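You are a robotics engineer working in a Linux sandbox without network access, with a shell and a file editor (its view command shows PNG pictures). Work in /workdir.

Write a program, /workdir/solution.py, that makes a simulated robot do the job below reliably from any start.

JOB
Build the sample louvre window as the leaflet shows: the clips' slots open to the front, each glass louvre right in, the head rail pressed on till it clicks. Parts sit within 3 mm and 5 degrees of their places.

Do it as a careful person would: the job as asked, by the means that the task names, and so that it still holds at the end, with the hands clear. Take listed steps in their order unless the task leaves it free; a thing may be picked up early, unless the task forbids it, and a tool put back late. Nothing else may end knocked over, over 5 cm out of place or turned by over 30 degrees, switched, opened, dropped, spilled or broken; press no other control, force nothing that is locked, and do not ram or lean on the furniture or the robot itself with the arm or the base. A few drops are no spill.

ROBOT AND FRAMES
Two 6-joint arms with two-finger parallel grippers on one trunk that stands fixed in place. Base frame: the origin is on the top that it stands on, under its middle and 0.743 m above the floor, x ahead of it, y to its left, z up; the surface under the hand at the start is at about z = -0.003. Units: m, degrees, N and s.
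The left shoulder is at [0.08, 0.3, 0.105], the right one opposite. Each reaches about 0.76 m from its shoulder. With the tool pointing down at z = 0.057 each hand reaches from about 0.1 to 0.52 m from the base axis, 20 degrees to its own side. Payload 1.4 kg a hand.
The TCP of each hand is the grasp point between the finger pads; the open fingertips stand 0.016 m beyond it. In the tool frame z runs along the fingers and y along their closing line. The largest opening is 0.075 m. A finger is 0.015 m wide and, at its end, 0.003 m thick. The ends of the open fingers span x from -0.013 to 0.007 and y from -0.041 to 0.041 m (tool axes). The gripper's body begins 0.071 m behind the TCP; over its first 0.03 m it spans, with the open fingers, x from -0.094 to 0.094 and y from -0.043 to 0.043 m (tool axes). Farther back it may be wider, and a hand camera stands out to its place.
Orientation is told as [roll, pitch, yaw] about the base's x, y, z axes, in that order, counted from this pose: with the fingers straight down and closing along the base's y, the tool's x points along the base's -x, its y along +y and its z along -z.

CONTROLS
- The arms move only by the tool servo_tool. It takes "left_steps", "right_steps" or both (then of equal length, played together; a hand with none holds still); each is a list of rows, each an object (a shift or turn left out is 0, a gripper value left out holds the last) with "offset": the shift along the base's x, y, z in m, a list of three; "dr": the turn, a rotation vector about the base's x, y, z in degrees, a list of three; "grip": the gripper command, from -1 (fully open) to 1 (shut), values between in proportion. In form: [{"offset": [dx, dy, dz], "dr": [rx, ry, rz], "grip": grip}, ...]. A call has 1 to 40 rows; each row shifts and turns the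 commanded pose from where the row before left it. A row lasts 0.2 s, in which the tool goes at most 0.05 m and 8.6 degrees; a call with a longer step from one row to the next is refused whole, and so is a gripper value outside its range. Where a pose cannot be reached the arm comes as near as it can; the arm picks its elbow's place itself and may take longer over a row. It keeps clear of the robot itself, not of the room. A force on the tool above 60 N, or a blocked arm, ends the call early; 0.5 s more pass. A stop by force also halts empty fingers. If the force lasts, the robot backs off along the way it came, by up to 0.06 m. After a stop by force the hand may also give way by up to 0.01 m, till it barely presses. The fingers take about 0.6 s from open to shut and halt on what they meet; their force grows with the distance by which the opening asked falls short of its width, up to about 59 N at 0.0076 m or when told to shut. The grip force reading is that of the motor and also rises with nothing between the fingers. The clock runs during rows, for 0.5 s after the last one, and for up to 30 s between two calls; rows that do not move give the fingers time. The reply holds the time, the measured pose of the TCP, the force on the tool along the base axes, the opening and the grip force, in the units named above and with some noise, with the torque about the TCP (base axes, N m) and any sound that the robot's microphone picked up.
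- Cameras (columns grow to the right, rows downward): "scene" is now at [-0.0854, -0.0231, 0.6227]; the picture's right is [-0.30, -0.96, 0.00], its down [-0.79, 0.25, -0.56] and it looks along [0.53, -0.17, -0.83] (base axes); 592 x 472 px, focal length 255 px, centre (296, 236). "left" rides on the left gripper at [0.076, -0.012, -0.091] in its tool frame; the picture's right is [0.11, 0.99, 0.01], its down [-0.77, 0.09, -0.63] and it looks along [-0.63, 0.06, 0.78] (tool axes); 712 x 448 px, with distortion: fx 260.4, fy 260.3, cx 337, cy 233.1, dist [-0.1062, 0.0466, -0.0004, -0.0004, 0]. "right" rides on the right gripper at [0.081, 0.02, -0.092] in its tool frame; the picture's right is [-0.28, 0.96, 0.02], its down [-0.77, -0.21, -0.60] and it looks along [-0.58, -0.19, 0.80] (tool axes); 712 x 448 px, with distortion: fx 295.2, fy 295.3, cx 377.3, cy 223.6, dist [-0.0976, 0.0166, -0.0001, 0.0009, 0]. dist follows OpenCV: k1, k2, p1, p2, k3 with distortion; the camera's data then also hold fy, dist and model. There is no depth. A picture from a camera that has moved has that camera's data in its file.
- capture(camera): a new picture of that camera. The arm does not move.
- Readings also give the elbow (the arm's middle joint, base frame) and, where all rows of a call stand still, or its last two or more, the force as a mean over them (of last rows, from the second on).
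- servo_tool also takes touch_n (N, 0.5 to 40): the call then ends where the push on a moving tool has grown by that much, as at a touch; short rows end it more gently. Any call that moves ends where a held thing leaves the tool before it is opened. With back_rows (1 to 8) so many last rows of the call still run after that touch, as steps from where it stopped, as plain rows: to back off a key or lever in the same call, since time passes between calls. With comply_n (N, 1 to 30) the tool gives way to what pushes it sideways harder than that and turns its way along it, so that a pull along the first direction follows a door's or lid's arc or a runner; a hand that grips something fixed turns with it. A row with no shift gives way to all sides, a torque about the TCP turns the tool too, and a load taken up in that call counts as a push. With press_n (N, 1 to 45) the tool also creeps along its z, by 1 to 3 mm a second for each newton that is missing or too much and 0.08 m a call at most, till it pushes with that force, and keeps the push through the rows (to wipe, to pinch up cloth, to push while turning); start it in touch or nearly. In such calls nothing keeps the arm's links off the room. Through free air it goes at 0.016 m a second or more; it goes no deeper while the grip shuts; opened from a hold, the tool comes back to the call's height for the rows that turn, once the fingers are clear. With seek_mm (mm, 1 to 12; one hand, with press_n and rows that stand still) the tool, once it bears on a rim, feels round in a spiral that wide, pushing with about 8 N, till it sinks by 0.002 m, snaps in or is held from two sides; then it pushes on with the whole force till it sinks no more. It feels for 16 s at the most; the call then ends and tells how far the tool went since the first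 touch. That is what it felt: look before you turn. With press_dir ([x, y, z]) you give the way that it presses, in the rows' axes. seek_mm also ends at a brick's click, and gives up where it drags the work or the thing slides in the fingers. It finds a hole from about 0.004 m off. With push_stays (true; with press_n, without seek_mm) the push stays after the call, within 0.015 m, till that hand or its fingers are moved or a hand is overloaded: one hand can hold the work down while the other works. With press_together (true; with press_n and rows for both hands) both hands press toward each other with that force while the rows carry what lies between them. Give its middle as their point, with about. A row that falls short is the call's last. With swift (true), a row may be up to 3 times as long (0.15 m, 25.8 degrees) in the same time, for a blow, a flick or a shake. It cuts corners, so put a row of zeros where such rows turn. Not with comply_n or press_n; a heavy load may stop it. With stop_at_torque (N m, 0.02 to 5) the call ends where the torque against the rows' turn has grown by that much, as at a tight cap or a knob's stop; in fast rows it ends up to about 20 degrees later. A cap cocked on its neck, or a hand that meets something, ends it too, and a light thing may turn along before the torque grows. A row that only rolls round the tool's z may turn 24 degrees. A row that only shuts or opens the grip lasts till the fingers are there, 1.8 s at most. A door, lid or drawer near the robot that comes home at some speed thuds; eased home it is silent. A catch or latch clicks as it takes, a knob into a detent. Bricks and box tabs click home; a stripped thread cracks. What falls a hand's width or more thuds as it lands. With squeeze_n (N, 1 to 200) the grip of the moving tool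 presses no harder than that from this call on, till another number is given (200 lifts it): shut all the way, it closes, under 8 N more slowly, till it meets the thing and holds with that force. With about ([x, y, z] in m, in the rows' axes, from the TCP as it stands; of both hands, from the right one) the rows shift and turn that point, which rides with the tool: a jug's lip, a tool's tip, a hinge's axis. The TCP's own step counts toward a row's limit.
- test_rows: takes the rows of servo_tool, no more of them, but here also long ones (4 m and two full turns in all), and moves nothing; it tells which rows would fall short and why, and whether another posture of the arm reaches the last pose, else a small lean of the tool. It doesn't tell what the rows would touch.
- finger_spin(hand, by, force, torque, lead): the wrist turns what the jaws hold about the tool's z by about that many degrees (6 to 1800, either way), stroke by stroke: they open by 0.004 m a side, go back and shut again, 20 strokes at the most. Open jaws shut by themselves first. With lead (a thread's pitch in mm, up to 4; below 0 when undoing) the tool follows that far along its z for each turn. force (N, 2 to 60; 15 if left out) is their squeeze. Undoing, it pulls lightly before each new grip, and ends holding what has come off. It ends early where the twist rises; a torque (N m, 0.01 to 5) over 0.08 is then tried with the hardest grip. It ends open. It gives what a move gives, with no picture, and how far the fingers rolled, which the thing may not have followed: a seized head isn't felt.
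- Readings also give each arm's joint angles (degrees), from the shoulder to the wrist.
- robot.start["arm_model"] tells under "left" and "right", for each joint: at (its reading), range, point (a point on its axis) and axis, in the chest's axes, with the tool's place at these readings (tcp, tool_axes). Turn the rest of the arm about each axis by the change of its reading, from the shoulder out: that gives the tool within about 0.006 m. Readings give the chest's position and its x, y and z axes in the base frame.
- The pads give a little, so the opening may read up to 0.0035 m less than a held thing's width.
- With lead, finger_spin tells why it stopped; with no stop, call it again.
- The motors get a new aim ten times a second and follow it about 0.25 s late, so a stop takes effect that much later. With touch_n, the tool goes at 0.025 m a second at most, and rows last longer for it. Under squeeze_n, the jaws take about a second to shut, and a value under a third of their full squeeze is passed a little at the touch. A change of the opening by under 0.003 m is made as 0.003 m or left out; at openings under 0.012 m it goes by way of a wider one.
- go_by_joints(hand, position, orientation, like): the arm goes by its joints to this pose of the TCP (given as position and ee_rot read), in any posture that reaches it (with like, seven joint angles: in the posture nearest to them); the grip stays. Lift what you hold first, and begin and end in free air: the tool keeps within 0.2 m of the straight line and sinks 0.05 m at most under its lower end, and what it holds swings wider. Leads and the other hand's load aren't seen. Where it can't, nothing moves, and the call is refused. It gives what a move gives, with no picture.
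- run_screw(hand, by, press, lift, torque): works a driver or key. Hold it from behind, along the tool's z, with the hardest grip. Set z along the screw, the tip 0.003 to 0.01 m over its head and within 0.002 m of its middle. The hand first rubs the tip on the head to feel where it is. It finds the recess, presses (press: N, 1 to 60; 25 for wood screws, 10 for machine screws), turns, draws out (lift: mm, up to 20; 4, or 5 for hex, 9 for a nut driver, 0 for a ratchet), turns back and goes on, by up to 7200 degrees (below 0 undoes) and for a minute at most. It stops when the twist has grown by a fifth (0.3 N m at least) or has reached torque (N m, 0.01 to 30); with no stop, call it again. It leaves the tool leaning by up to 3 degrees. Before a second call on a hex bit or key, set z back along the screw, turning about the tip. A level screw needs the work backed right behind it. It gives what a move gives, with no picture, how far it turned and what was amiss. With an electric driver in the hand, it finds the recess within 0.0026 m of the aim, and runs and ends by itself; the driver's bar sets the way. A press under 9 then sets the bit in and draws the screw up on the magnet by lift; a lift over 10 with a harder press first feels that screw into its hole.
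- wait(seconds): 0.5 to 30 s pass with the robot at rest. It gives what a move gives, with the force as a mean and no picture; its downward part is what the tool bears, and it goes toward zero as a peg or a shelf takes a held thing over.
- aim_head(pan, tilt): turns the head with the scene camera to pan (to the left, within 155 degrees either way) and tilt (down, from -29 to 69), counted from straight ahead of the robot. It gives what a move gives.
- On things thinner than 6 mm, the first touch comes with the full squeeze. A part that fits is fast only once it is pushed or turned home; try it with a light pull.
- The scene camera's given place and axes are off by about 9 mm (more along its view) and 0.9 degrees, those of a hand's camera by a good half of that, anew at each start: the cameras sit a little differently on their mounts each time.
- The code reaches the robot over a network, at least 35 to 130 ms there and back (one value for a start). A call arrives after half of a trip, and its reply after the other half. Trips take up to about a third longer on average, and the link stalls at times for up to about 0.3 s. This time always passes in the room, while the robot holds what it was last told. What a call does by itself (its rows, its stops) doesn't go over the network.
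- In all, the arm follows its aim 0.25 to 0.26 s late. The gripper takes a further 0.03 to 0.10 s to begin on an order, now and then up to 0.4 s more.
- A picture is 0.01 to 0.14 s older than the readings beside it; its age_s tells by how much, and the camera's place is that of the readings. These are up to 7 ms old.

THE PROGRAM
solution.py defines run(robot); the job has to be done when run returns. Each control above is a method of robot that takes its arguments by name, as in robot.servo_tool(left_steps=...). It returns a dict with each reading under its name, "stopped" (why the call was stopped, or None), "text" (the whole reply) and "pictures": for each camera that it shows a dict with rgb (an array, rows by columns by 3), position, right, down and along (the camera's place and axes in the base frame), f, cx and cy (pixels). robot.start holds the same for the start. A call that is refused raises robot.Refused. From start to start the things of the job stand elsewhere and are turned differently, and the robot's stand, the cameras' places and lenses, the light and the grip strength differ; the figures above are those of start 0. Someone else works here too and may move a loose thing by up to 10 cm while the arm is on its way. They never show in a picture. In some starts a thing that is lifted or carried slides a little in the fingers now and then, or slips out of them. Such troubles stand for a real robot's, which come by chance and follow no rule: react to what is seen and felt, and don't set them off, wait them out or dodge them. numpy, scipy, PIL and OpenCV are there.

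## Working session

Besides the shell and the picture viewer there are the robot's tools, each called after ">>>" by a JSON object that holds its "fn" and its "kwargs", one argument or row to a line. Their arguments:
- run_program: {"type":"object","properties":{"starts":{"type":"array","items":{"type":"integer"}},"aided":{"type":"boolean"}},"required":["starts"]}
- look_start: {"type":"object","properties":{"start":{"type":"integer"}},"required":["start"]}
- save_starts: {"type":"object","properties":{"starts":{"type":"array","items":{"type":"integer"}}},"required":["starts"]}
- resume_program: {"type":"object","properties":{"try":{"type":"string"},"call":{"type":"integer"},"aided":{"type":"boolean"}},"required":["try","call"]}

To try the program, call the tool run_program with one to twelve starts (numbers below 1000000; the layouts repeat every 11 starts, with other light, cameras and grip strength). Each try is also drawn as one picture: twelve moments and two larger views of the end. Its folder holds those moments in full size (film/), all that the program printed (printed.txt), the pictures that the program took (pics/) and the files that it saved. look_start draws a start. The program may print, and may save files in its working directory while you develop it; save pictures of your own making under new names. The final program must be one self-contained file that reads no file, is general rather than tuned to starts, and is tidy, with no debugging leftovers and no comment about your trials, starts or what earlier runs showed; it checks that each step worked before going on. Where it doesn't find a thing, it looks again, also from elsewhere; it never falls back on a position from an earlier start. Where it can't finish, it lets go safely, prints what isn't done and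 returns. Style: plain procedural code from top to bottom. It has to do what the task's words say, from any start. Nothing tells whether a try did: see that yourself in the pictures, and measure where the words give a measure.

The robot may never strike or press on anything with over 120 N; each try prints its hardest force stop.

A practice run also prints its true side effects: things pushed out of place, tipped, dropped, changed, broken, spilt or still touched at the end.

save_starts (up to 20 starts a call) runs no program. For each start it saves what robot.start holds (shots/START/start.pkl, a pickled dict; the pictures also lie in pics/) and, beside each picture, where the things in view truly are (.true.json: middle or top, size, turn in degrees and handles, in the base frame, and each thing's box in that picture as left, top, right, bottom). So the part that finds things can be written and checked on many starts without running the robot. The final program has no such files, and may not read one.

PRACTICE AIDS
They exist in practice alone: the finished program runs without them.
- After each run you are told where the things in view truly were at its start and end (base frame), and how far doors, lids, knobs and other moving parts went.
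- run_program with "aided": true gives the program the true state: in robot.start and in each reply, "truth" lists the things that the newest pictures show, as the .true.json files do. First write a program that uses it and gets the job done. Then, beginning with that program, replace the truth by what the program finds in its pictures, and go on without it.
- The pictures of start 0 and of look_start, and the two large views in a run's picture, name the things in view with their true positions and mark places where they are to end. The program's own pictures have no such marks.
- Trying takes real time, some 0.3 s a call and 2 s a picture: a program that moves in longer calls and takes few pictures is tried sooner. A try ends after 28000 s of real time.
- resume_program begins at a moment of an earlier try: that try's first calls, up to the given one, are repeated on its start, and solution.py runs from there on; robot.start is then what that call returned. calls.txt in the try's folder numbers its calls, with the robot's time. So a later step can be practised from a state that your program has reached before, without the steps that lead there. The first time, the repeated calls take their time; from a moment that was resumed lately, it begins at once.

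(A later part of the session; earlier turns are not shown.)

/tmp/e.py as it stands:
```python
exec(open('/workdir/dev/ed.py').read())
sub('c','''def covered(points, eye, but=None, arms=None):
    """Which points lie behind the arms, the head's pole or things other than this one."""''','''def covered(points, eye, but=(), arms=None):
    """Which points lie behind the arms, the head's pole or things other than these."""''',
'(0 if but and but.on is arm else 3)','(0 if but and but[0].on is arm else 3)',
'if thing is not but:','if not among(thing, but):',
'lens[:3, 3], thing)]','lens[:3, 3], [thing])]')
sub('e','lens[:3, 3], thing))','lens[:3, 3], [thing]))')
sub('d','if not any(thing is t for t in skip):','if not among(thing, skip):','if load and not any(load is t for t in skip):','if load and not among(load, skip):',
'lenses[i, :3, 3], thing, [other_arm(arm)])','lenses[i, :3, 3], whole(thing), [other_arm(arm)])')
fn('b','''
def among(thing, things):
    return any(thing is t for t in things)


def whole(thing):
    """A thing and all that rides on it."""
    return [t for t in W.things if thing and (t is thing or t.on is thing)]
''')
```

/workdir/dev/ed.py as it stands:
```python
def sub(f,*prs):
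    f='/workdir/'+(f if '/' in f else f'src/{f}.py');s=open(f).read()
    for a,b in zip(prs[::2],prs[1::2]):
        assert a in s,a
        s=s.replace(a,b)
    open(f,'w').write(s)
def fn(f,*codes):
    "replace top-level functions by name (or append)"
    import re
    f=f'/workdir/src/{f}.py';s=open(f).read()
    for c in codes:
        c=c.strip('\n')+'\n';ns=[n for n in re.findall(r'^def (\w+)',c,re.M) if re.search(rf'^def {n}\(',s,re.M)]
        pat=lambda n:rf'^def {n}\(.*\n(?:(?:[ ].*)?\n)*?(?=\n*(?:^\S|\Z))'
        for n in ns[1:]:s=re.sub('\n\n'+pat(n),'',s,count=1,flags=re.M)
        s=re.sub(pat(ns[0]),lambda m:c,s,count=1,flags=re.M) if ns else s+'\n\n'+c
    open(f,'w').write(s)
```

```bash
cd /workdir && cat src/e.py
```

```text
# ------------------------------------------------------------------ finding the things


class Trouble(Exception):
    """A step that can't be done."""


def of_kind(*kinds):
    return [t for t in W.things if any(t.kind is kind for kind in kinds)]


def middle(thing):
    return apply(place(thing), thing.kind.middle * size(thing))


def raise_arms():
    for arm in W.arms:
        x, y, _ = tool(arm)[:3, 3] - arm.shoulder
        glide(arm, *[aloft(arm, np.degrees(np.arctan2(y, x)), np.hypot(x, y), height, tilt)
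                     for height, tilt in ((160, 8), (240, 28), (360, 52))])
        rest(arm)


def tones(shot, thing, points):
    """The picture's logarithmic colours at points of a thing, and which of them are in view."""
    m, lens = relative(shot, thing, W.x), camera(shot)
    at = pixels(shot, apply(m, points))
    seen = (in_picture(shot, at) & ~behind_boxes(thing.kind.boxes[:2], points, inv(m)[:3, 3])
            & ~covered(apply(place(thing), points * size()), lens[:3, 3], [thing]))
    tone = cv2.remap(shot.tone, np.float32([at]), None, cv2.INTER_LINEAR, borderMode=cv2.BORDER_REPLICATE)
    return 2 * np.log(tone[0]), seen


def read_letter(shot, clip):
    """The kind of a clip by the letter on its top, or None if that can't be read."""
    points, fits = grid(np.arange(3.5, 14, 0.5), np.arange(-6, 6.6, 0.5), 20), []
    tone, seen = tones(shot, clip, points)
    level = np.c_[points[:, :2], np.ones(len(points))]
    ink = level @ np.linalg.lstsq(level, tone[:, 1], rcond=None)[0] - tone[:, 1]
    blur = 0.4 + 0.5 * norm(camera(shot)[:3, 3] - middle(clip)) / shot.lens[0, 0]
    for kind in (LEFT_CLIP, RIGHT_CLIP):
        stroke = np.linspace(kind.letter[:-1], kind.letter[1:], 15).reshape(-1, 2)
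        fits.append(max(
            np.corrcoef(ink, np.exp(-(cdist(points[:, :2] + d, stroke).min(1) / blur) ** 2 / 2))[0, 1]
            for d in grid((-0.7, 0, 0.7), (-0.7, 0, 0.7))) if seen.all() and ink.std() > 0.02 else 0)
    note("letter", np.round(fits, 2))  # dev
    if max(fits) > 0.72 and abs(fits[0] - fits[1]) > 0.17:
        return (LEFT_CLIP, RIGHT_CLIP)[np.argmax(fits)]
    return None


def nose_evidence(shot):
    """Above zero if the sill's nose is on the side where the estimate has it."""
    evidence = 0
    for side in (-1, 1):
        rows = [tones(shot, W.frame, grid(range(-90, 91, 6), side * y, z))
                for y, z in ((28, 19), (38, 16), (10, 32))]
        seen = np.all([row[1] for row in rows], 0)
        if seen.sum() > 8:
            nose, base, sill = (np.median(row[0][seen] @ (1, -1, 0)) for row in rows)
            evidence -= side * (np.clip((nose - base) / max(sill - base, 0.1), 0, 1) - 0.5)
    note("nose", round(evidence, 2))  # dev
    return evidence


def adopt(shot, kind, at, sigmas):
    """Adds a thing that was found, if its edges bear it out."""
    thing = new_thing(kind, None, at, sigmas)
    if observe(shot, thing) and (kind is not CLIP or read_letter(shot, thing)):
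        return thing
    W.things.pop()
    W.x, W.cov = W.x[:-6], W.cov[:-6, :-6]
    return None


def find_big_things():
    """Finds the frame, the louvres' stand and the rail from the head; returns hints of clips."""
    for pan, tilt in ((-15, 55), (0, 45), (-30, 45), (15, 60)):
        W.robot.aim_head(pan=pan, tilt=tilt)
        shot = take(None)
        for kind in (FRAME, FULL_STAND, RAIL):
            for rate, at in [] if of_kind(kind) else find(shot, kind):
                if rate > 0.25 and adopt(shot, kind, at, loose(12, 3)):
                    break
        if len(W.things) == 3:
            W.frame, W.stand, W.rail = (of_kind(kind)[0] for kind in (FRAME, FULL_STAND, RAIL))
            return shot
    raise Trouble("the frame, the louvres and the head rail were not all found")


def find_leaflet(views):
    """Adds the leaflet, so that the arms keep clear of it, where its print fits all these pictures."""
    points = grid(range(-204, 205, 17), 0, range(5, 300, 15))
    pattern = (box_distance(LEAFLET_INK, points) < 0) * 1.0
    pattern = (pattern - pattern.mean()) / pattern.var() / len(points)

    def standing(tries):
        return place(None) @ spin(Z, tries[:, 2], tries[:, :3] * (1, 1, 0)) @ spin(X, -30)

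    def contrast(tries):
        at = apply(standing(tries), points * tries[:, 3, None, None])
        return np.mean([lookup(shot, shot.ink, pixels(shot, apply(inv(lens), at))) @ pattern
                        for shot, lens in views], 0)

    tries = W.random.uniform((150, -700, 90, 0.9), (800, -300, 200, 1.1), (30000, 4))
    for keep in (300, 200, 100, 50, 25, 10, 5, 1):
        rates = np.concatenate([contrast(part) for part in np.array_split(tries, 20)])
        best = tries[np.argsort(-rates)[:keep]]
        tries = np.r_[best, np.resize(best, (1500, 4)) + W.random.normal(0, (7, 7, 1.5, 0.015), (1500, 4))]
    note("leaflet", round(rates.max(), 2), best[0])  # dev
    if rates.max() > 0.25:
        leaflet = new_thing(LEAFLET, None, standing(best)[0], loose(8, 2))
        leaflet.size = unknowns([0.02])[0]
        W.x[leaflet.size] = np.log(best[0, 3])


def study(shot):
    """Checks the known things in a picture of the survey and adds the clips that are new in it."""
    if shot is None or observe(shot, W.frame) is False:
        return
    for thing in W.things:
        if thing is not W.frame and thing.kind is not LEAFLET:
            observe(shot, thing)
    W.front += nose_evidence(shot)
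    if len(of_kind(LEFT_CLIP, RIGHT_CLIP)) < 8:
        for rate, at in find(shot, CLIP, most=5):
            close = norm(at[:3, 3] - camera(shot)[:3, 3]) < 1.3 * shot.lens[0, 0]
            if rate > 0.3 and close and room(at[None, :3, 3], 0)[0] > 10:
                clip = adopt(shot, CLIP, at, loose(4, 4))
                if clip:
                    clip.kind = read_letter(shot, clip)


def survey():
    """Finds all things and, by seeing them from many sides, the errors of both arms."""
    raise_arms()
    shot = find_big_things()
    hints = [at[:3, 3] for rate, at in find(shot, CLIP, most=12)]
    W.front, W.unseen, views = 0, 50, []
    for _ in range(5):
        study(look(W.left, middle(W.frame), 320, Y + Z, thing=W.frame, whim=3000))
    for x, y, dx in grid((430, 280, 600), (-540, -400), (0.3, -0.1)):
        shot = None if of_kind(LEAFLET) else look(W.left, (x, y, 100), 560, (dx, 1, 0.6), 25)
        if shot:
            study(shot)
            views.append((shot, camera(shot)))
            if len(views) > 1:
                find_leaflet(views[-2:])
    for distance in (260, 200):
        study(look(W.left, middle(W.stand), distance, thing=W.stand, whim=300))
    rest(W.left)
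    for distance in (380, 380, 340, 300, 300):
        study(look(W.right, middle(W.frame), distance, cone=55, thing=W.frame, whim=3000))
    study(look(W.right, middle(W.rail), 280, thing=W.rail))
    for spot in hints[:9] + list(grid((600, 450, 150, 300, 750), (-300, -100, -450, 80), 20)):
        clips = of_kind(LEFT_CLIP, RIGHT_CLIP)
        if len(clips) < 8 and room(spot[None], 0)[0] > 10:
            study(look(W.right, spot, 220, whim=30))
    if W.front < 0:
        W.frame.pose = W.frame.pose @ spin(Z, 180)
    W.stand.kind, W.unseen = STAND, -50
    for y in STAND_SLOTS:
        new_thing(LOUVRE, W.stand, place(W.stand) @ pose(np.array([0, y, 43]) * size()), (1, 0.7, 0.3, 1, 0.2, 0.3))
    feet = [apply(place(t), t.kind.corners * size(t) * (0.6 if t is W.rail else 1))[:, :2]
            for t in of_kind(FRAME, STAND, RAIL, LEFT_CLIP, RIGHT_CLIP, LEAFLET)]
    W.top = cv2.convexHull(np.float32(np.vstack(feet + [grid(0, (-380, 350))])))
    rest(W.right)


def views_round(spot):
    """Pictures of a place, of its surroundings and then of the whole table."""
    yield from map(take, W.arms)
    near = spot * (1, 1, 0) + grid((0, -90, 90), (0, -90, 90), 20)
    for i, point in enumerate(np.r_[near, grid((300, 500, 120, 680), (-350, -150, 50, -500, 200), 20)]):
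        arm = W.left if point[1] > 50 else W.right
        if i == 2:
            rest(W.left), rest(W.right)
            yield take(None)
        yield look(arm, point, 250, cone=60, whim=60)


def turn_letter_out(clip):
    """Settles which end of a clip, whose outline is known, bears its letter. False if it is another clip."""
    for _ in range(4):
        end = place(clip)[:3, 2]
        arm = W.left if middle(clip)[1] > 50 else W.right
        for each in (arm, other_arm(arm)) if end[2] > -0.5 else ():
            shot = look(each, middle(clip), 190, end + 0.9 * Z, 35 + 25 * end[2], clip, whim=60)
            if shot:
                if not observe(shot, clip, loose(3, 3)):
                    return False
                if read_letter(shot, clip):
                    return read_letter(shot, clip) is clip.kind
                break
        clip.pose = clip.pose @ spin(X, 180)
    clip.pose = clip.pose @ spin(X, 180)
    return place(clip)[2, 2] < -0.5


def search(thing):
    """Finds a thing again that isn't where it was thought to be."""
    note("search", thing.kind.name, middle(thing))  # dev
    kind, last = CLIP if hasattr(thing.kind, "letter") else thing.kind, place(thing)
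    away = pose(-1000 * Z)
    for shot in filter(None, views_round(middle(thing))):
        if thing is not W.frame:
            observe(shot, W.frame)
        put(thing, None, away, loose(4, 4))
        found = [f for face in kind.faces[:5] for f in find(shot, kind, face) if f[0] > 0.3]
        matches = []
        for _, at in found:
            put(thing, None, at, loose(5, 4))
            fitted = fit(shot, thing, *expect(shot, thing)[:2])
            matches.append(fitted.match + 0.03 * at[2, 2] if fitted and fitted.count > 50 else 0)
        note("cands", np.round(matches, 2))  # dev
        if found and max(matches) > 0.58:
            put(thing, None, found[np.argmax(matches)][1], loose(5, 4))
            if observe(shot, thing) and (kind is not CLIP or read_letter(shot, thing) is thing.kind
                                         or turn_letter_out(thing)):
                note("found", middle(thing), turn_of(place(thing)))  # dev
                return
        put(thing, None, last, loose(4, 4))
    raise Trouble("the " + thing.kind.name + " is not to be found")
```

```bash
cd /workdir && cat src/f.py
```

```text
# ------------------------------------------------------------------ picking and placing


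def width_across(thing, grip):
    """Width of a thing between the fingers."""
    body = grid(*thing.kind.hull[-1].reshape(3, 2))
    return np.ptp(body @ grip[:3, 1]) * size()


def opening_for(thing, grip):
    return min(75, width_across(thing, grip) + 22)


def scaled(m):
    m = np.array(m)
    m[..., :3, 3] *= size()
    return m


def before(arm, m, distance=45):
    """Where the tool stands before it goes in to grip; high up, the wrist has to lean outward."""
    m = pose(Z * distance / 2) @ m @ pose(-Z * distance * 0.7)
    for _ in range(distance // 15):
        q = solve(arm, m)
        lean = np.clip(q[..., 3:4] - 82, 0, 8) * -0.8
        m = plus(m, np.concatenate([0 * q[..., :3], apply(spin(Z, q[..., 0]), Y) * lean], -1))
    return m


def ease(arm, thing, at, grips):
    """Free space for each grip on a thing at that pose; below zero if it can't be had."""
    poses = at @ grips
    gap = np.full(len(poses), -1.0)
    i = np.flatnonzero(poses[:, 2, 2] < -0.4)
    for back in (0, 45):
        i = i[leeway(solve(arm, before(arm, poses[i], back))) > 3] if len(i) else i
    gap[i] = 20
    for back in (0, 22, 45):
        if len(i):
            free = clearance(arm, solve(arm, before(arm, poses[i], back)), opening_for(thing, grips[0]), [thing])
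            gap[i] = np.minimum(gap[i], free - 2)
            i = i[gap[i] > 0]
    return gap


def check(arm, *things, sigmas=None):
    """Takes a picture with that hand and says whether all these things are where they should be."""
    shot = take(arm)
    return all([observe(shot, t, SLIP if is_arm(t.on) else loose(4, 3) if sigmas is None else sigmas)
                for t in things])


SLIP = np.array([3, 0.5, 3, 1, 6, 1])


def holds(arm, thing):
    return abs(arm.width - width_across(thing, inv(thing.pose))) < 4


def above(arm, m):
    """Where the tool takes a thing that it lifts: straight up, if it can."""
    return pose(Z * 40) @ m if leeway(solve(arm, pose(Z * 40) @ m)) > 3 else before(arm, m)


def approach(arm, thing, grip, opening):
    """Takes the empty hand to a grip. False if there is no way or the thing isn't there."""
    set_opening(arm, opening)
    if not travel(arm, solve(arm, before(arm, place(thing) @ grip))):
        return False
    if not check(arm, thing):
        search(thing)
        return False
    target = place(thing) @ grip
    glide(arm, before(arm, target, 22), target, step=12)
    settle(arm, target, 2.5, 2)
    return True


def pick(arm, thing, grip):
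    """Grips a thing and lifts it. False, with the hand empty, if that fails."""
    if not approach(arm, thing, grip, opening_for(thing, grip)):
        return False
    target, thing.home = place(thing) @ grip, (thing.on, inv(place(thing.on)) @ place(thing))
    set_opening(arm, 0)
    put(thing, arm, target @ inv(grip), (1.5, 1.5, 1.5, 1, 1.5, 1))
    thing.pose[1, 3] = inv(grip)[1, 3]
    note("picked", thing.kind.name, arm.width, minus(target, tool(arm)))  # dev
    if holds(arm, thing) and thing is not W.frame:
        glide(arm, above(arm, target), step=10)
    if holds(arm, thing) and check(arm, thing):
        note("grip", minus(inv(tool(arm)) @ place(thing), inv(grip)))  # dev
        return True
    if holds(arm, thing):
        glide(arm, target, step=12)
    let_go(arm, thing, target @ inv(grip))
    return False


def carrying(arm, at):
    """The tool pose that brings what the hand holds to this pose."""
    return at @ inv(place(held(arm))) @ tool(arm)


def let_go(arm, thing, at):
    """Opens the hand on a thing that rests at that pose, backs off and sees where it is."""
    set_opening(arm, opening_for(thing, inv(thing.pose)))
    put(thing, thing.home[0], at, loose(3, 3))
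    glide(arm, before(arm, tool(arm), 22), before(arm, tool(arm)), step=15)
    if not check(arm, thing, sigmas=loose(8, 10)):
        search(thing)


def set_down(arm, at):
    thing = held(arm)
    if not travel(arm, solve(arm, above(arm, carrying(arm, at)))):
        raise Trouble("no way to set down the " + thing.kind.name)
    check(arm, thing)
    glide(arm, pose(Z * 3) @ carrying(arm, at), step=12)
    settle(arm, carrying(arm, at), 1.5, 1)
    let_go(arm, thing, at)


def free_spots(thing, avoid):
    """Places on the table with room for a thing, the handiest first, clear of these poses of the frame."""
    spots = grid(range(120, 640, 20), range(-560, 200, 20), 15)
    spots = spots[[cv2.pointPolygonTest(W.top, (x, y), True) > 30 for x, y, _ in spots]]
    gap = np.minimum(room(spots, 0, [thing], thing.kind.radius + 50), box_distance(PLATES, spots))
    for at in avoid:
        gap = np.minimum(gap, box_distance(FRAME.hull * size(), apply(inv(at), spots)) - 5)
    reach = norm((spots - W.right.shoulder)[:, :2], axis=1)
    cost, chosen = norm(spots - middle(thing), axis=1) / 12 + ((reach - 380) / 25) ** 2 - gap, []
    for i in np.argsort(cost):
        if gap[i] > 38 and all(norm(spots[i, :2] - c) > 60 for c in chosen):
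            chosen.append(spots[i, :2])
    return chosen[:10]


def plan_move(thing, avoid):
    """First step (arm, grip, new pose) of the regrips that lead to one of the right hand's final grips."""
    grips, finals = scaled(thing.kind.grips), final_grips(thing.kind)
    bias = np.tile(np.linspace(0, 14, len(grips)), 2) + np.repeat([6, 0], len(grips))

    def options(at):
        return np.concatenate([ease(arm, thing, at, grips) for arm in W.arms])

    now = options(place(thing))
    faces = thing.kind.faces[:1 if place(thing)[2, 2] > 0.9 else None]
    for spot in free_spots(thing, avoid) if now.max() > 0 else ():
        poses = np.concatenate([resting(thing.kind, spot, np.arange(0, 360, 20), face) for face in faces])
        value = np.array([ease(W.right, thing, at, finals).max() for at in poses])
        if value.max() <= 0:
            continue
        twist = [abs(solve(W.right, at @ finals)[:, 5]).min() for at in poses]
        value, best = np.where(value > 0, value - np.divide(twist, 8), -np.inf), []
        table = np.array([options(at) for at in poses])
        table = np.where(table > 0, table / 2 - bias / 2 - 30, -np.inf)
        for _ in range(4):
            onward = table + value[:, None]
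            value = np.maximum(value, (table + onward.max(0)).max(1))
        onward += np.where(now > 0, now - bias, -np.inf)
        if np.isfinite(onward.max()):
            i, j = np.unravel_index(onward.argmax(), onward.shape)
            return W.arms[j // len(grips)], grips[j % len(grips)], poses[i]
    return None


def shift(thing, avoid=()):
    """Sets a thing down where it is better to take. False if no hand can do that."""
    move = plan_move(thing, avoid)
    if move:
        arm, grip, at = move
        note("shift", thing.kind.name, thing.number, arm.name, middle(thing), at[:2, 3], yaw_of(at))  # dev
        if pick(arm, thing, grip):
            set_down(arm, at)
        if arm is W.left:
            rest(arm)
    return bool(move)


def plan_rake(thing, pinch):
    """Tool poses that pull a thing toward the right shoulder as far as there is room, or None."""
    arm, ways = W.right, []
    top = apply(place(thing), thing.kind.corners * size())[:, 2].max()
    outward = spin(Z, np.degrees(np.arctan2(*(middle(thing) - arm.shoulder)[1::-1])))
    tilts, rolls = grid(range(20, 72, 3), (0, 15, -15, 30, -30) if pinch else (0, 30, -30, 60, -60)).T
    hands = outward @ spin(Y, 180 - tilts) @ spin(Z, rolls, -15 * Z)
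    for x, beyond, veer in grid((-105, 105) if thing is W.rail else 0, (7, 0, -7) if pinch else 8,
                                (0, -15, 15, -30, 30, -45, 45)):
        tip = apply(place(thing), (thing.kind.middle + x * X) * size()) + apply(outward, beyond * X)
        tip[2] = top - 10 * pinch
        tips = apply(spin(Z, veer, tip) @ outward, grid(-np.arange(0, 200 if x else 100, 15), 0, 0))
        tips = tips[:3 + np.cumprod(room(tips[3:] * (1, 1, 0), 30, [thing]) > 0).sum()]
        slack = np.min([leeway(solve(arm, before(arm, pose(tip) @ hands, d))) for d in (0, 45)], 0)
        for hand in hands[slack > 3]:
            q = solve(arm, pose(tips) @ hand)
            count = np.cumprod((leeway(q) > 3) & (clearance(arm, q, 70 * pinch, [thing]) > 4)).sum()
            if count > 2:
                merit = count + beyond - norm(tip - arm.shoulder) / 40 - abs(veer) / 30
                ways.append((merit, pose(tips[:count]) @ hand))
                break
    return max(ways, key=lambda way: way[0])[1] if ways else None


def rake(thing):
    """Pulls a thing nearer that lies too far off: pinched at its top, or else under the fingertips."""
    arm = W.right
    for pinch in (False,) if thing is W.rail else (True, False):
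        way = plan_rake(thing, pinch)
        if way is None:
            continue
        way = inv(place(thing)) @ way
        note("rake", thing.kind.name, pinch, middle(thing), len(way), way[0][:3, 3], solve(arm, place(thing) @ way[0]))  # dev
        if approach(arm, thing, way[0], 70 * pinch):
            way = place(thing) @ way
            set_opening(arm, 0)
            glide(arm, *(pose(Z * (0 if pinch else -22)) @ way), step=8)
            set_opening(arm, 75 * pinch)
            put(thing, None, pose((way[-1] - way[0])[:3, 3] * (1 if pinch else 0.6)) @ place(thing), loose(9, 9))
            glide(arm, way[-1], before(arm, way[-1]), step=15)
            search(thing)
        return True
    return False


def fetch(things):
    """Gets one of the things into the right hand with one of its final grips."""
    W.site = place(W.frame)
    finals = final_grips(things[0].kind)
    for _ in range(12):
        gaps = np.array([ease(W.right, thing, place(thing), finals) for thing in things])
        if gaps.max() > 0:
            i, j = np.unravel_index(gaps.argmax(), gaps.shape)
            if pick(W.right, things[i], finals[j]):
                return things[i]
        else:
            things.sort(key=lambda t: norm(middle(t) - W.right.shoulder))
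            if not any(map(shift, things)) and not any(map(rake, things)):
                break
    raise Trouble("can't get hold of a " + things[0].kind.name)


# ------------------------------------------------------------------ the frame


def workable(poses, grips):
    """Those of the grips with which the right hand can hold a part at all these poses in the frame."""
    grips = scaled(grips)
    slack = np.min([leeway(solve(W.right, W.site @ at @ grips)) for at in poses], 0)
    return grips[slack >= min(5, slack.max())]


def clip_at(kind, height):
    """Pose in the frame of a clip whose underside is at that nominal height."""
    return scaled(spin(Z, 0 if kind is LEFT_CLIP else 180, (kind.side * CLIP_X, 0, height + CLIP_HEIGHT / 2)))


def leaning(kind, lean, gap, height):
    """Pose in the frame of a clip that leans on a corner of its foot, so far off the channel's corner."""
    corner = np.array([-17, -12 * kind.side, -20]) * size()
    tilt = pose(corner + (gap, kind.side * gap, height), (8 * kind.side * lean, -11 * lean, 0))
    return clip_at(kind, JAMB_TOP) @ tilt @ pose(-corner)


def final_grips(kind):
    """Across the part's width, with the hand leaning toward the right shoulder once it is in the frame."""
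    if kind is RAIL:
        grips = workable([spin(Z, 180, Z * (JAMB_TOP * size() + 35))], spin(Y, [156, 150, 144, 138], Z * 17))
        return np.r_[grips, spin(Z, 180) @ grips]
    turn, x = (180, 13) if kind is LEFT_CLIP else (0, 4)
    return workable([leaning(kind, lean, 2, 22) for lean in (0, 1)],
                    spin(Z, turn, (x, 0, 12)) @ spin(Y, np.arange(154, 130, -4)))


def frame_way():
    """Poses through which to slide the frame: in line with the right arm, its front to the left one."""
    start, ways = place(W.frame), []
    rim = np.r_[grid(range(-145, 146, 29), (-55, 0, 55), 10), grid((-125, 125), 0, (100, 200))] * size()
    small = of_kind(LEFT_CLIP, RIGHT_CLIP, RAIL)
    share = np.linspace(0, 1, 25)[:, None]
    for bearing, reach, dx, dy in grid(range(18, 39, 4), (330, 345, 360), (0, -40, 40), (0, 40, 80)):
        goal = resting(FRAME, apply(spin(Z, bearing, W.right.shoulder), X * reach)[:2], bearing + 180)
        way = pose(np.sin(share * np.pi) * (dx, dy, 0)) @ plus(start, share * minus(goal, start))
        points = apply(way, rim).reshape(-1, 3)
        gap = np.minimum(room(points, 0, small + [W.frame]), box_distance(PLATES, points)).min()
        front = room(apply(goal, rim), 0, small + [W.frame], 130).min()
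        swept = [t for t in small if box_distance(FRAME.hull * size(), apply(
            inv(way) @ place(t), t.kind.points[::10] * size()).reshape(-1, 3)).min() < 4]
        cost = 3 * max(0, 20 - gap) - front / 7 + 8 * len(swept) + abs(bearing - 29) / 2 + (abs(dx) + dy) / 20
        ways.append((cost, way, swept))
    return min(ways, key=lambda w: w[0])[1:]


def turn_frame():
    """Clears the way and slides the frame, held by a jamb, to where both hands can work on it."""
    way, swept = frame_way()
    W.site = way[-1]
    note("way", way[-1][:2, 3], yaw_of(way[0]), yaw_of(way[-1]), len(swept))  # dev
    for thing in swept:
        if thing is not W.rail:
            shift(thing, way)
    arm, frame = W.right, W.frame
    grips = scaled([spin(Z, yaw, (side * JAMB_X, 0, JAMB_TOP - 36)) @ spin(Y, 180 + tilt) for tilt, side, yaw
                    in grid((0, -12, 12, -24, 24, -36, 36, -50), (-1, 1), (0, 180, 90, 270))])
    for _ in range(4):
        free = ease(arm, frame, place(frame), grips) > 0
        fine = [ok & (leeway(q) > 4) & (clearance(arm, q, 30, [frame]) > 8)
                for ok, q in zip(free, (solve(arm, way @ grip) for grip in grips))]
        reached = np.cumprod(fine, 1).sum(1)
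        note("drag", reached)  # dev
        if reached.max() > 1 and pick(arm, frame, grips[reached.argmax()]):
            grip = inv(way[0]) @ tool(arm)
            glide(arm, *(way[1:reached.max()] @ grip), step=12)
            note("dragged", minus(tool(arm), way[reached.max() - 1] @ grip))  # dev
            settle(arm, way[reached.max() - 1] @ grip, 4, 2)
            glide(arm, tool(arm), step=8)
            note("dragged", minus(tool(arm), way[reached.max() - 1] @ grip))  # dev
            let_go(arm, frame, resting(FRAME, place(frame)[:2, 3], yaw_of(place(frame))))
            note("dragged", minus(place(frame), way[reached.max() - 1]))  # dev
            way = way[reached.max() - 1:]
            if len(way) == 1:
                return
    raise Trouble("the frame can't be turned toward the hands")
```

```bash
cd /workdir && cat src/g.py; cat dev/wrap.py dev/mk.sh dev/o.sh
```

```text
# ------------------------------------------------------------------ building

NUDGE = np.array([3, 3, 0.3, 0.6, 0.1, 1])
SEATED = np.array([0.5, 0.5, 0.7, 1, 0.5, 0.7])


def spare(kind):
    return [t for t in of_kind(kind) if t.on is not W.frame]


def watch(arm, point, side, whim=5):
    """Takes that hand to where it sees a point of the frame from one of the frame's sides."""
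    at = place(W.frame)
    shots = (look(arm, apply(at, np.multiply(point, size())), distance, at[:3, :3] @ side, cone, W.frame, whim)
             for distance, cone in ((245, 35), (290, 50)))
    return next(filter(None, shots), None)


def measure(part):
    """Sees with both hands where the frame and the held part are. False if one of them is gone."""
    arm, frame_seen, part_seen = part.on, [], []
    for each in (arm, other_arm(arm)):
        shot = take(each)
        frame_seen.append(observe(shot, W.frame, NUDGE))
        part_seen.append(observe(shot, part, SLIP))
    return holds(arm, part) and any(part_seen) and any(frame_seen)


def offset(part, at):
    """Shift and turn of a part against a pose in the frame, in that pose's axes."""
    return minus(inv(place(W.frame) @ at) @ place(part), np.eye(4))


def proud(part, at):
    """How far the worse end of a part stands out beyond a pose in the frame."""
    miss = offset(part, at)
    note("proud", part.kind.name, miss)  # dev
    return miss[2] + np.radians(abs(miss[4])) * part.kind.corners[-1, 0] if norm(miss[:2]) < 7 else np.inf


def holding_at(part, at):
    """The tool pose that brings a held part to this pose in the frame."""
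    return carrying(part.on, place(W.frame) @ at)


def face_outward(part, seat):
    """Of the two ways round that a held part fits its seat, takes the easier one for the arm."""
    ways = part.pose @ spin(Z, [0, 180])
    part.pose = ways[leeway(solve(part.on, place(W.frame) @ seat @ inv(ways))).argmax()]


def lead_in(part, ways, inside, *view):
    """Tries ways of poses in the frame, the first three by sight and the rest by feel, till a part is inside."""
    arm, name = part.on, part.kind.name
    if not travel(arm, solve(arm, holding_at(part, ways[0][0]))):
        raise Trouble("the " + name + " did not get to the frame")
    watch(other_arm(arm), *view)
    for far, near, nearest, *by_feel in ways:
        settle(arm, holding_at(part, far), 3, 2)
        if not (measure(part) and glide(arm, holding_at(part, near), step=5, keep_lag=True) and measure(part)):
            raise Trouble("the " + name + " or the frame is out of place")
        settle(arm, holding_at(part, nearest), 0.8)
        glide(arm, *holding_at(part, np.repeat(by_feel, 4, 0)), step=2, keep_lag=True)
        if measure(part) and proud(part, inside) < 0:
            return
        if not holds(arm, part):
            set_opening(arm, opening_for(part, inv(part.pose)))
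        glide(arm, pose(20 * (place(W.frame) @ inside)[:3, 2]) @ tool(arm), holding_at(part, far), step=4)
    raise Trouble("the " + name + " does not go in")


def fit_clip(kind, level):
    """Dips a corner of the clip's foot into the channel, slides it to the walls, stands it up and lowers it."""
    arm, height, clip = W.right, SILL_TOP + level * CLIP_HEIGHT, fetch(spare(kind))

    def at(lean, gap, rise, pull=0):
        # Under a downward push the soft wrist yields outward, away from the near jamb's back wall.
        return pose(X * pull * (kind is RIGHT_CLIP)) @ leaning(kind, lean, gap, rise)

    ways = [[at(0.7, 2, 25), at(1, gap, 9), at(1, gap, 5), at(1, gap, -3), at(1, gap, -10, 2),
             at(1, -1.5, -10, 5), at(0, -1.5, -11, 5), at(0, 0, -16)] for gap in (1.7, 1, 2.5, 0.3)]
    lead_in(clip, ways, clip_at(kind, JAMB_TOP - 6), (kind.side * CLIP_X, 0, 170), (0, -1, 0.5))
    down = holding_at(clip, [clip_at(kind, h) for h in range(JAMB_TOP - 24, height, -5)])
    free = clearance(arm, solve(arm, down), 60, [clip])
    glide(arm, *down[:max(2, np.cumprod(free > 5).sum())], step=6)
    set_opening(arm, 44 * size() + 15)
    put(clip, W.frame, place(W.frame) @ clip_at(kind, height), SEATED)
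    glide(arm, down[0], before(arm, pose(Z * 25) @ down[0], 30), step=15)
    return clip


def take_louvre():
    arm, grips = W.left, scaled(LOUVRE.grips)
    for _ in range(5):
        if held(arm):
            return held(arm)
        louvres = spare(LOUVRE)
        gaps = np.array([ease(arm, t, place(t), grips) for t in louvres])
        i, j = np.unravel_index(np.minimum(gaps, 5).argmax(), gaps.shape)
        if gaps.max() > 0:
            pick(arm, louvres[i], grips[j])
    raise Trouble("can't get hold of a louvre")


def fit_louvre(level):
    """Leads one corner of a louvre into the mouth of its slot, then the other, and pushes it right in."""
    arm, louvre, corner = W.left, take_louvre(), np.array([97.7, 0, -35]) * size()
    height = SILL_TOP + level * CLIP_HEIGHT
    seat = scaled(spin(X, 90 - SLOT_SLOPE, (0, 13.9, height + 5.7)) @ pose(Z * 35))
    face_outward(louvre, seat)

    def at(out, lead=0, gap=0, up=0, twist=0):
        turn = np.degrees(np.array([0, lead, -twist]) / (2 * corner[0]))
        return seat @ pose(corner + (-gap, up, out * size()), turn) @ pose(-corner)

    ways = [[at(out, 14, gap, up) for out in (78, 62, 57, 44)]
            + [at(44, 14, gap, 4), at(37, 16, gap, 3), at(37, 16, -2, 0, -2.5), at(37, 7, -2, 0, -2.5),
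               at(37, 7, -2, 0, 2.5), at(32, 0, -1, 0, 1.5)]
            for gap, up in ((2.5, -2.5), (3.5, -3.5), (2.5, -1.5), (4, -2.5))]
    lead_in(louvre, ways, at(39), (0, -35, height + 26), (0, -0.2, 1))
    for _ in range(3):
        glide(arm, holding_at(louvre, at(-3)), step=3, keep_lag=True)
        if not measure(louvre) or proud(louvre, seat) < 1.5:
            break
    home = tool(arm)
    put(louvre, W.frame, place(W.frame) @ seat, SEATED)
    glide(arm, home, step=5)
    set_opening(arm, 26)
    glide(arm, home @ pose(-55 * Z), step=12)
    return louvre


def clicked():
    return "snap" in W.heard or "click" in W.heard


def press(arm, force):
    """Presses down in small steps till the rail clicks or that force is reached, and eases off."""
    start = arm.command
    for _ in range(25):
        if clicked() or arm.force[2] > force or not send(arm, [pose(-4 * Z) @ arm.command]):
            break
    note("pressed", _, arm.force)  # dev
    send(arm, line(arm.command, start, 8))


def fit_rail():
    """Sets the head rail's plugs into the jambs and presses it on, as hard as a leaning hand safely can."""
    arm, rail, seat = W.right, fetch([W.rail]), scaled(spin(Z, 180, Z * JAMB_TOP))
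    face_outward(rail, seat)
    W.heard = ""
    ways = [seat @ pose([(0, 0, 32), (0, 0, 18), (x, 0, 14), (x, 0, 2), (0, 0, -4)]) for x in (0, -1.5, 1.5, -3)]
    lead_in(rail, ways, seat @ pose(Z * 8.5 * size()), (0, 0, 190), (0, -1, 0.3))
    press(arm, 22)
    home = tool(arm)
    put(rail, W.frame, place(W.frame) @ seat, SEATED)
    glide(arm, home, step=5)
    set_opening(arm, 58)
    glide(arm, before(arm, home, 22), before(arm, home), step=12)
    return rail


def press_rail_home():
    """If the rail has not clicked yet, presses on its middle and its ends with upright fingertips."""
    arm = W.right
    for x in (0, -95, 95, 0):
        if clicked():
            return
        poses = place(W.rail) @ scaled(spin(Y, np.arange(170, 140, -2), (x, 0, 15.5))) @ pose(-16 * Z)
        slack = leeway(solve(arm, pose(Z * 8) @ poses))
        target = pose(Z * 6) @ poses[np.minimum(slack, 3).argmax()]
        set_opening(arm, 12)
        if travel(arm, solve(arm, before(arm, target))):
            glide(arm, target, step=8, keep_lag=True)
            settle(arm, target)
            press(arm, 44)
            glide(arm, before(arm, target), step=12)
    if not clicked():
        raise Trouble("the head rail does not click")


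def confirm(arm, part, side):
    """Sees with that hand, if need be from several places, that a part sits in its seat."""
    shot = take(arm)
    for _ in range(5):
        if shot and observe(shot, W.frame, NUDGE) and observe(shot, part, 3 * SEATED):
            miss = offset(part, part.pose)
            note("seated", part.kind.name, miss)  # dev
            if norm(miss[:3]) < 3 and norm(miss[3:]) < 5:
                rest(W.left)
                return
            doubt(part, 3 * SEATED)
        rest(other_arm(arm))
        shot = watch(arm, part.pose[:3, 3] / size(), side, 200)
    raise Trouble("the " + part.kind.name + " is not seen in its seat")


# ------------------------------------------------------------------ the job


def put_away(arm):
    """Sets down what a hand holds: where it was taken, or else on a free place."""
    thing = held(arm)
    places = [place(thing.home[0]) @ thing.home[1]]
    if thing.kind is not LOUVRE:
        places += [pose(np.r_[spot - places[0][:2, 3], 0]) @ places[0] for spot in free_spots(thing, ())]
    for at in places:
        if ease(arm, thing, at, (inv(place(thing)) @ tool(arm))[None])[0] > 0:
            return set_down(arm, at)
    raise Trouble("no room to set down the " + thing.kind.name)


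def recover():
    """After a step has failed: finds the frame and what was lost, and frees the hands for a new try."""
    lost = []
    for arm in W.arms:
        send(arm, [], still=3)
        thing = held(arm)
        if thing and not holds(arm, thing):
            put(thing, None, resting(thing.kind, middle(thing)[:2], 0), loose(4, 4))
            lost.append(thing)
        elif thing:
            observe(take(arm), thing, 3 * SLIP)
    if not any([observe(take(arm), W.frame, NUDGE) for arm in (*W.arms, None)]):
        search(W.frame)
    for thing in lost:
        search(thing)
    for arm in W.arms:
        if held(arm) and held(arm).kind is not LOUVRE:
            put_away(arm)
        rest(arm)
    miss = minus(place(W.frame), W.site)
    if norm(miss[:2]) > 25 or abs(miss[5]) > 10:
        turn_frame()


def persist(step, *arguments):
    for _ in range(3):
        try:
            return step(*arguments)
        except Trouble as trouble:
            print("Trying again:", trouble)
            recover()
    return step(*arguments)


def give_up(trouble):
    missing = [t.kind.name for t in of_kind(LEFT_CLIP, RIGHT_CLIP, LOUVRE, RAIL) if t.on is not W.frame]
    print("The window is not finished: %s. Not fitted: %s." % (trouble, ", ".join(missing) or "see before"))
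    for arm in W.arms:
        try:
            if held(arm):
                put_away(arm)
        except Trouble as more:
            print("Still in the %s hand: %s." % (arm.name, more))


def run(robot):
    begin(robot)
    try:
        survey()
        checkpoint("survey")  # dev
        persist(turn_frame)
        checkpoint("frame")  # dev
        for level in range(4):
            for kind in (LEFT_CLIP, RIGHT_CLIP):
                confirm(W.left, persist(fit_clip, kind, level), (-0.4 * kind.side, -1, 0.6))
                checkpoint(kind.name[0].upper() + str(level))  # dev
            confirm(W.right, persist(fit_louvre, level), (0, -0.3, 1))
            checkpoint("G" + str(level))  # dev
        persist(fit_rail)
        press_rail_home()
        confirm(W.left, W.rail, (0, -1, 0.3))
        print("The window is built.")
    except (Trouble, robot.Refused) as trouble:
        give_up(trouble)
    for arm in W.arms:
        rest(arm)


# ---- dev wrapper
import sys as _sys, pickle as _pk, time as _tm, traceback as _tb
np.set_printoptions(precision=2,suppress=True,linewidth=170)
class _Log:
    def __init__(s,r):
        s.r=r;s.start=r.start;s.Refused=r.Refused;s.log=[('start',{},s.slim(r.start))]
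    def slim(s,r):
        r=dict(r)
        if r.get('pictures'):r['pictures']={k:{a:b for a,b in v.items() if a!='rgb'} for k,v in r['pictures'].items()}
        return r
    def __getattr__(s,n):
        def f(**k):
            r=getattr(s.r,n)(**k);s.log.append((n,k,s.slim(r)))
            x=[str(r[a])[:150] if a in('stopped','heard') else a for a in r if r[a] is not None and (a in('stopped','heard') or len(a)>24 and 'allow a turn' not in a)]
            if x:print('  !!',len(s.log)-1,x)
            return r
        return f
_run=run
_out=[]
def print(*a):
    _out.append(' '.join(str(x) for x in a))
def run(robot):
    if 'fake' in type(robot).__dict__:return _run(robot)
    L=_Log(robot);t=_tm.process_time();t1=_tm.time()
    try:_run(L)
    except Exception:print(_tb.format_exc())
    finally:
        print('cpu',round(_tm.process_time()-t),'real',round(_tm.time()-t1),'calls',len(L.log))
        open('out.txt','w').write('\n'.join(_out)+'\n');_pk.dump(L.log,open('log.pkl','wb'))
def trace(shot,t,f,su):
    print('   #%d %s %s%d m%.2f n%d s%.0f'%(len(W.robot.log)-1,shot.arm.name[0] if shot.arm else 's',t.kind.name[:7],t.number,f.match,f.count,su))
def note(*a):print('  @%d'%(len(W.robot.log)-1),*a)
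_KINDS={k.name:k for k in(FRAME,CLIP,LEFT_CLIP,RIGHT_CLIP,LOUVRE,RAIL,STAND,FULL_STAND,LEAFLET)}
class _P(_pk.Pickler):
    def persistent_id(s,o):return 'robot' if o is W.robot else o.name if isinstance(o,SimpleNamespace) and hasattr(o,'boxes') else None
def checkpoint(name):
    note('CHECKPOINT',name)
    with open(f'ck_{name}.pkl','wb') as f:_P(f).dump(vars(W))
def restore(robot,f):
    u=type('U',(_pk.Unpickler,),{'persistent_load':lambda s,n:robot if n=='robot' else _KINDS[n]})(open(f,'rb'));vars(W).update(u.load())
def resync():
    for a in W.arms:
        a.command=read_tool(W.robot.start,a.name);moved(a,a.command)
cat src/*.py "$@" dev/wrap.py > solution.py
# brief view of the newest run(s)
n=${1:-$(ls runs | tail -1 | cut -c1-3)}
for d in runs/${n}*; do echo "== $d"; grep -v '^   #\| nose \| letter \| picked \| grip \|\^\^\|~~' $d/out.txt | sed 's/  */ /g; s/CHECKPOINT/CK/' | cut -c1-${2:-130}; done
```

```bash
cd /workdir && sh dev/mk.sh dev/t0.py && cp -r src dev/src_031; cat dev/t5.py dev/lag.py dev/rp.py dev/env.py dev/ed.py dev/sims.sh
```

```text
def run(robot):
    restore(robot,'/workdir/runs/028_start45/ck_R2.pkl')
    arm, louvre = W.left, take_louvre()
    seat = scaled(spin(X, 90 - SLOT_SLOPE, (0, 13.9, 112 + 5.7)) @ pose(Z * 35))
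    face_outward(louvre, seat)
    travel(arm,solve(arm,holding_at(louvre,seat@pose(Z*125))));checkpoint('hover')
    q0=angles(arm,arm.command);rng=np.random.default_rng(0)
    for i in range(6):send(arm,[],still=5)
    tri=np.r_[np.arange(1,9),np.arange(7,-9,-1),np.arange(-7,1)]*.25
    for t in np.r_[tri,tri]:
        send(arm,[chain(arm,q0+t*np.array([1,1,-1,1,1,1]))[-1]])
    for i in range(70):
        m=chain(arm,q0+rng.uniform(-1,1,6)*(1.5 if i%20<10 else .7))[-1]
        send(arm,line(arm.command,m,2,2))
exec(open('dev/rp.py').read())
def lags(run):
    L=lg.load(run);begin(Dry(0));C={a.name:read_tool(L[0][2],a.name) for a in W.arms};out=[]
    for i,(n,k,r) in enumerate(L):
        if n!='servo_tool':continue
        a=W.left if 'left_steps' in k else W.right;cs=[C[a.name]]
        for row in k[a.name+'_steps']:cs.append(plus(cs[-1],np.r_[np.array(row.get('offset',[0,0,0]))*1e3,row.get('dr',[0,0,0])]))
        at=read_tool(r,a.name);C[a.name]=at if r['stopped'] or any('out of reach' in x for x in r) else cs[-1]
        out.append(SimpleNamespace(i=i,arm=a.name,qc=angles(a,np.array(cs)),q=angles(a,at),lag=minus(C[a.name],at),w=r[a.name+'_width']*1e3,f=np.array(r[a.name+'_force'])))
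    return out
if __name__=='__main__':
    p={}
    for o in lags(sys.argv[1]):
        if int(sys.argv[2])<=o.i<=int(sys.argv[3]):print(o.i,o.arm[0],len(o.qc)-1,'dcmd',*(o.qc[-1]-o.qc[0]).round(1),'| dq',*(o.q-p.get(o.arm,0)).round(1),'| lag',*(o.qc[-1]-o.q).round(1),'|',*o.lag[:3].round(1))
        p[o.arm]=o.q
# replay(run, ck): continue a run offline from a checkpoint, with that run's own code (own=True) or the present one
exec(open('/workdir/dev/env.py').read())
sys.path.insert(0,'/workdir/dev');import lg
class Re:
    fake=1;Refused=KeyError
    def __init__(s,run,n):s.all=lg.load(run);s.P=lg.pics(run);s.log=s.all[:n+1];s.start=s.all[0][2]
    def __getattr__(s,name):
        def f(**k):
            i=len(s.log)
            if i>=len(s.all) or i>s.until:raise End
            n,kk,r=s.all[i];assert n==name and kk.get('camera')==k.get('camera') and ('left_steps' in k)==('left_steps' in kk),(i,n,name);s.log.append(s.all[i])
            return {'pictures':{k['camera']:dict(r['pictures'][k['camera']],rgb=cv2.imread(s.P[i])[:,:,::-1].copy())}} if n=='capture' else r
        return f
def replay(run,ck,until=9999,own=True):
    import re
    if own:exec(open(f'runs/{run}/solution.py').read().split('# ---- dev wrapper')[0],globals());_KINDS.update({k.name:k for k in(FRAME,CLIP,LEFT_CLIP,RIGHT_CLIP,LOUVRE,RAIL,STAND,FULL_STAND,LEAFLET)})
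    n=int(re.search(rf'@(\d+) CHECKPOINT {ck}\n',open(f'runs/{run}/out.txt').read())[1]) if ck else 0
    R=Re(run,n);R.until=until
    restore(R,f'runs/{run}/ck_{ck}.pkl') if ck else begin(R)
def goto(i):
    "follow the log's readings up to call i and take that picture"
    R=W.robot
    while len(R.log)<i:
        n,k,r=R.all[len(R.log)];R.log.append(0)
        if n!='capture':
            for a in W.arms:moved(a,read_tool(r,a.name));a.width=r[a.name+'_width']*1e3
    return take(getattr(W,R.all[i][1]['camera'],None))
import json,time,sys
exec(open('dev/fake.py').read())
for _f in sorted(glob.glob('src/*.py')):exec(compile(open(_f).read(),_f,'exec'))
np.set_printoptions(precision=2,suppress=True,linewidth=170)
def trace(*a):pass
def truth(s):
    D={}
    for f in glob.glob(f'shots/{s}/pics/*.true.json'):
        for t in json.load(open(f))['things']: D[(t['name'],tuple(t['centre']))]=t
    return list(D.values())
def loadpic(f):
    c=json.load(open(f[:-4]+'.json'));c['rgb']=cv2.imread(f)[:,:,::-1].copy();return c
def draw(shot,z=1,things=None,gamma=.8):
    im=cv2.resize((np.clip((shot.tone[:,:,::-1]**2-8)/255,0,1)**gamma*255).astype('u1'),None,fx=z,fy=z,interpolation=cv2.INTER_CUBIC)
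    for t in W.things if things is None else things:
        m=relative(shot,t,W.x)
        for u in outline(shot,m,t.kind,in_view(shot,t,m))[0]:cv2.circle(im,tuple(np.round((u+.5)*z-.5).astype(int).tolist()),0 if z<3 else 1,(0,255,255),-1)
    return im
def tile(ims,cols):
    H=max(i.shape[0] for i in ims);w=max(i.shape[1] for i in ims);M=np.zeros((-(-len(ims)//cols)*H,cols*w,3),'u1')
    for k,i in enumerate(ims):M[k//cols*H:k//cols*H+i.shape[0],k%cols*w:k%cols*w+i.shape[1]]=i
    cv2.imwrite('dev/a.png',M)
def vs(at,tr,key,per):
    t=min([t for t in tr if key in t['name']],key=lambda t:norm(np.array(t['centre'][:2])*1e3-at[:2,3]))
    return round(norm(np.array(t['centre'][:2])*1e3-at[:2,3])),round((yaw_of(at)-t['yaw']-180*('right' in t['name'])+per/2)%per-per/2)
_w=open('dev/wrap.py').read();import pickle as _pk;exec(_w[_w.index('def note'):])
def checkpoint(n):pass
def loosen():
    "replay that only follows the log's pictures"
    def skip(until):
        R=W.robot
        while len(R.log)<len(R.all) and R.all[len(R.log)][0] not in until:
            r=R.all[len(R.log)][2];R.log.append(0)
            for each in W.arms:moved(each,read_tool(r,each.name));each.width=r[each.name+'_width']*1e3
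        if len(R.log)>=len(R.all):raise End
    def look(arm,*a,**k):
        skip(['capture']);n=W.robot.all[len(W.robot.log)][1]['camera'];return take(getattr(W,n,None))
    globals().update(look=look,rest=lambda a:0,raise_arms=lambda:skip(['aim_head']))
class Pic:
    fake=1;log=[0]
    def capture(s,camera):return {'pictures':{camera:loadpic(s.f)}}
def pic(f):
    W.robot.f=glob.glob(f)[0];n=W.robot.f[:-4].split('_')[-1];return take(getattr(W,n,None))
def crop(shot,thing,z,r,things=None,at=None):
    u=((pixels(shot,apply(relative(shot,thing,W.x),thing.kind.middle if at is None else at))+.5)*z).astype(int)
    return cv2.getRectSubPix(draw(shot,z,things,.6),(2*r,2*r),(int(u[0]),int(u[1])))
def sub(f,*prs):
    f='/workdir/'+(f if '/' in f else f'src/{f}.py');s=open(f).read()
    for a,b in zip(prs[::2],prs[1::2]):
        assert a in s,a
        s=s.replace(a,b)
    open(f,'w').write(s)
def fn(f,*codes):
    "replace top-level functions by name (or append)"
    import re
    f=f'/workdir/src/{f}.py';s=open(f).read()
    for c in codes:
        c=c.strip('\n')+'\n';ns=[n for n in re.findall(r'^def (\w+)',c,re.M) if re.search(rf'^def {n}\(',s,re.M)]
        pat=lambda n:rf'^def {n}\(.*\n(?:(?:[ ].*)?\n)*?(?=\n*(?:^\S|\Z))'
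        for n in ns[1:]:s=re.sub('\n\n'+pat(n),'',s,count=1,flags=re.M)
        s=re.sub(pat(ns[0]),lambda m:c,s,count=1,flags=re.M) if ns else s+'\n\n'+c
    open(f,'w').write(s)
echo "$@" | tr ' ' '\n' | OMP_NUM_THREADS=1 xargs -P2 -n2 python dev/sim.py 2>&1
```

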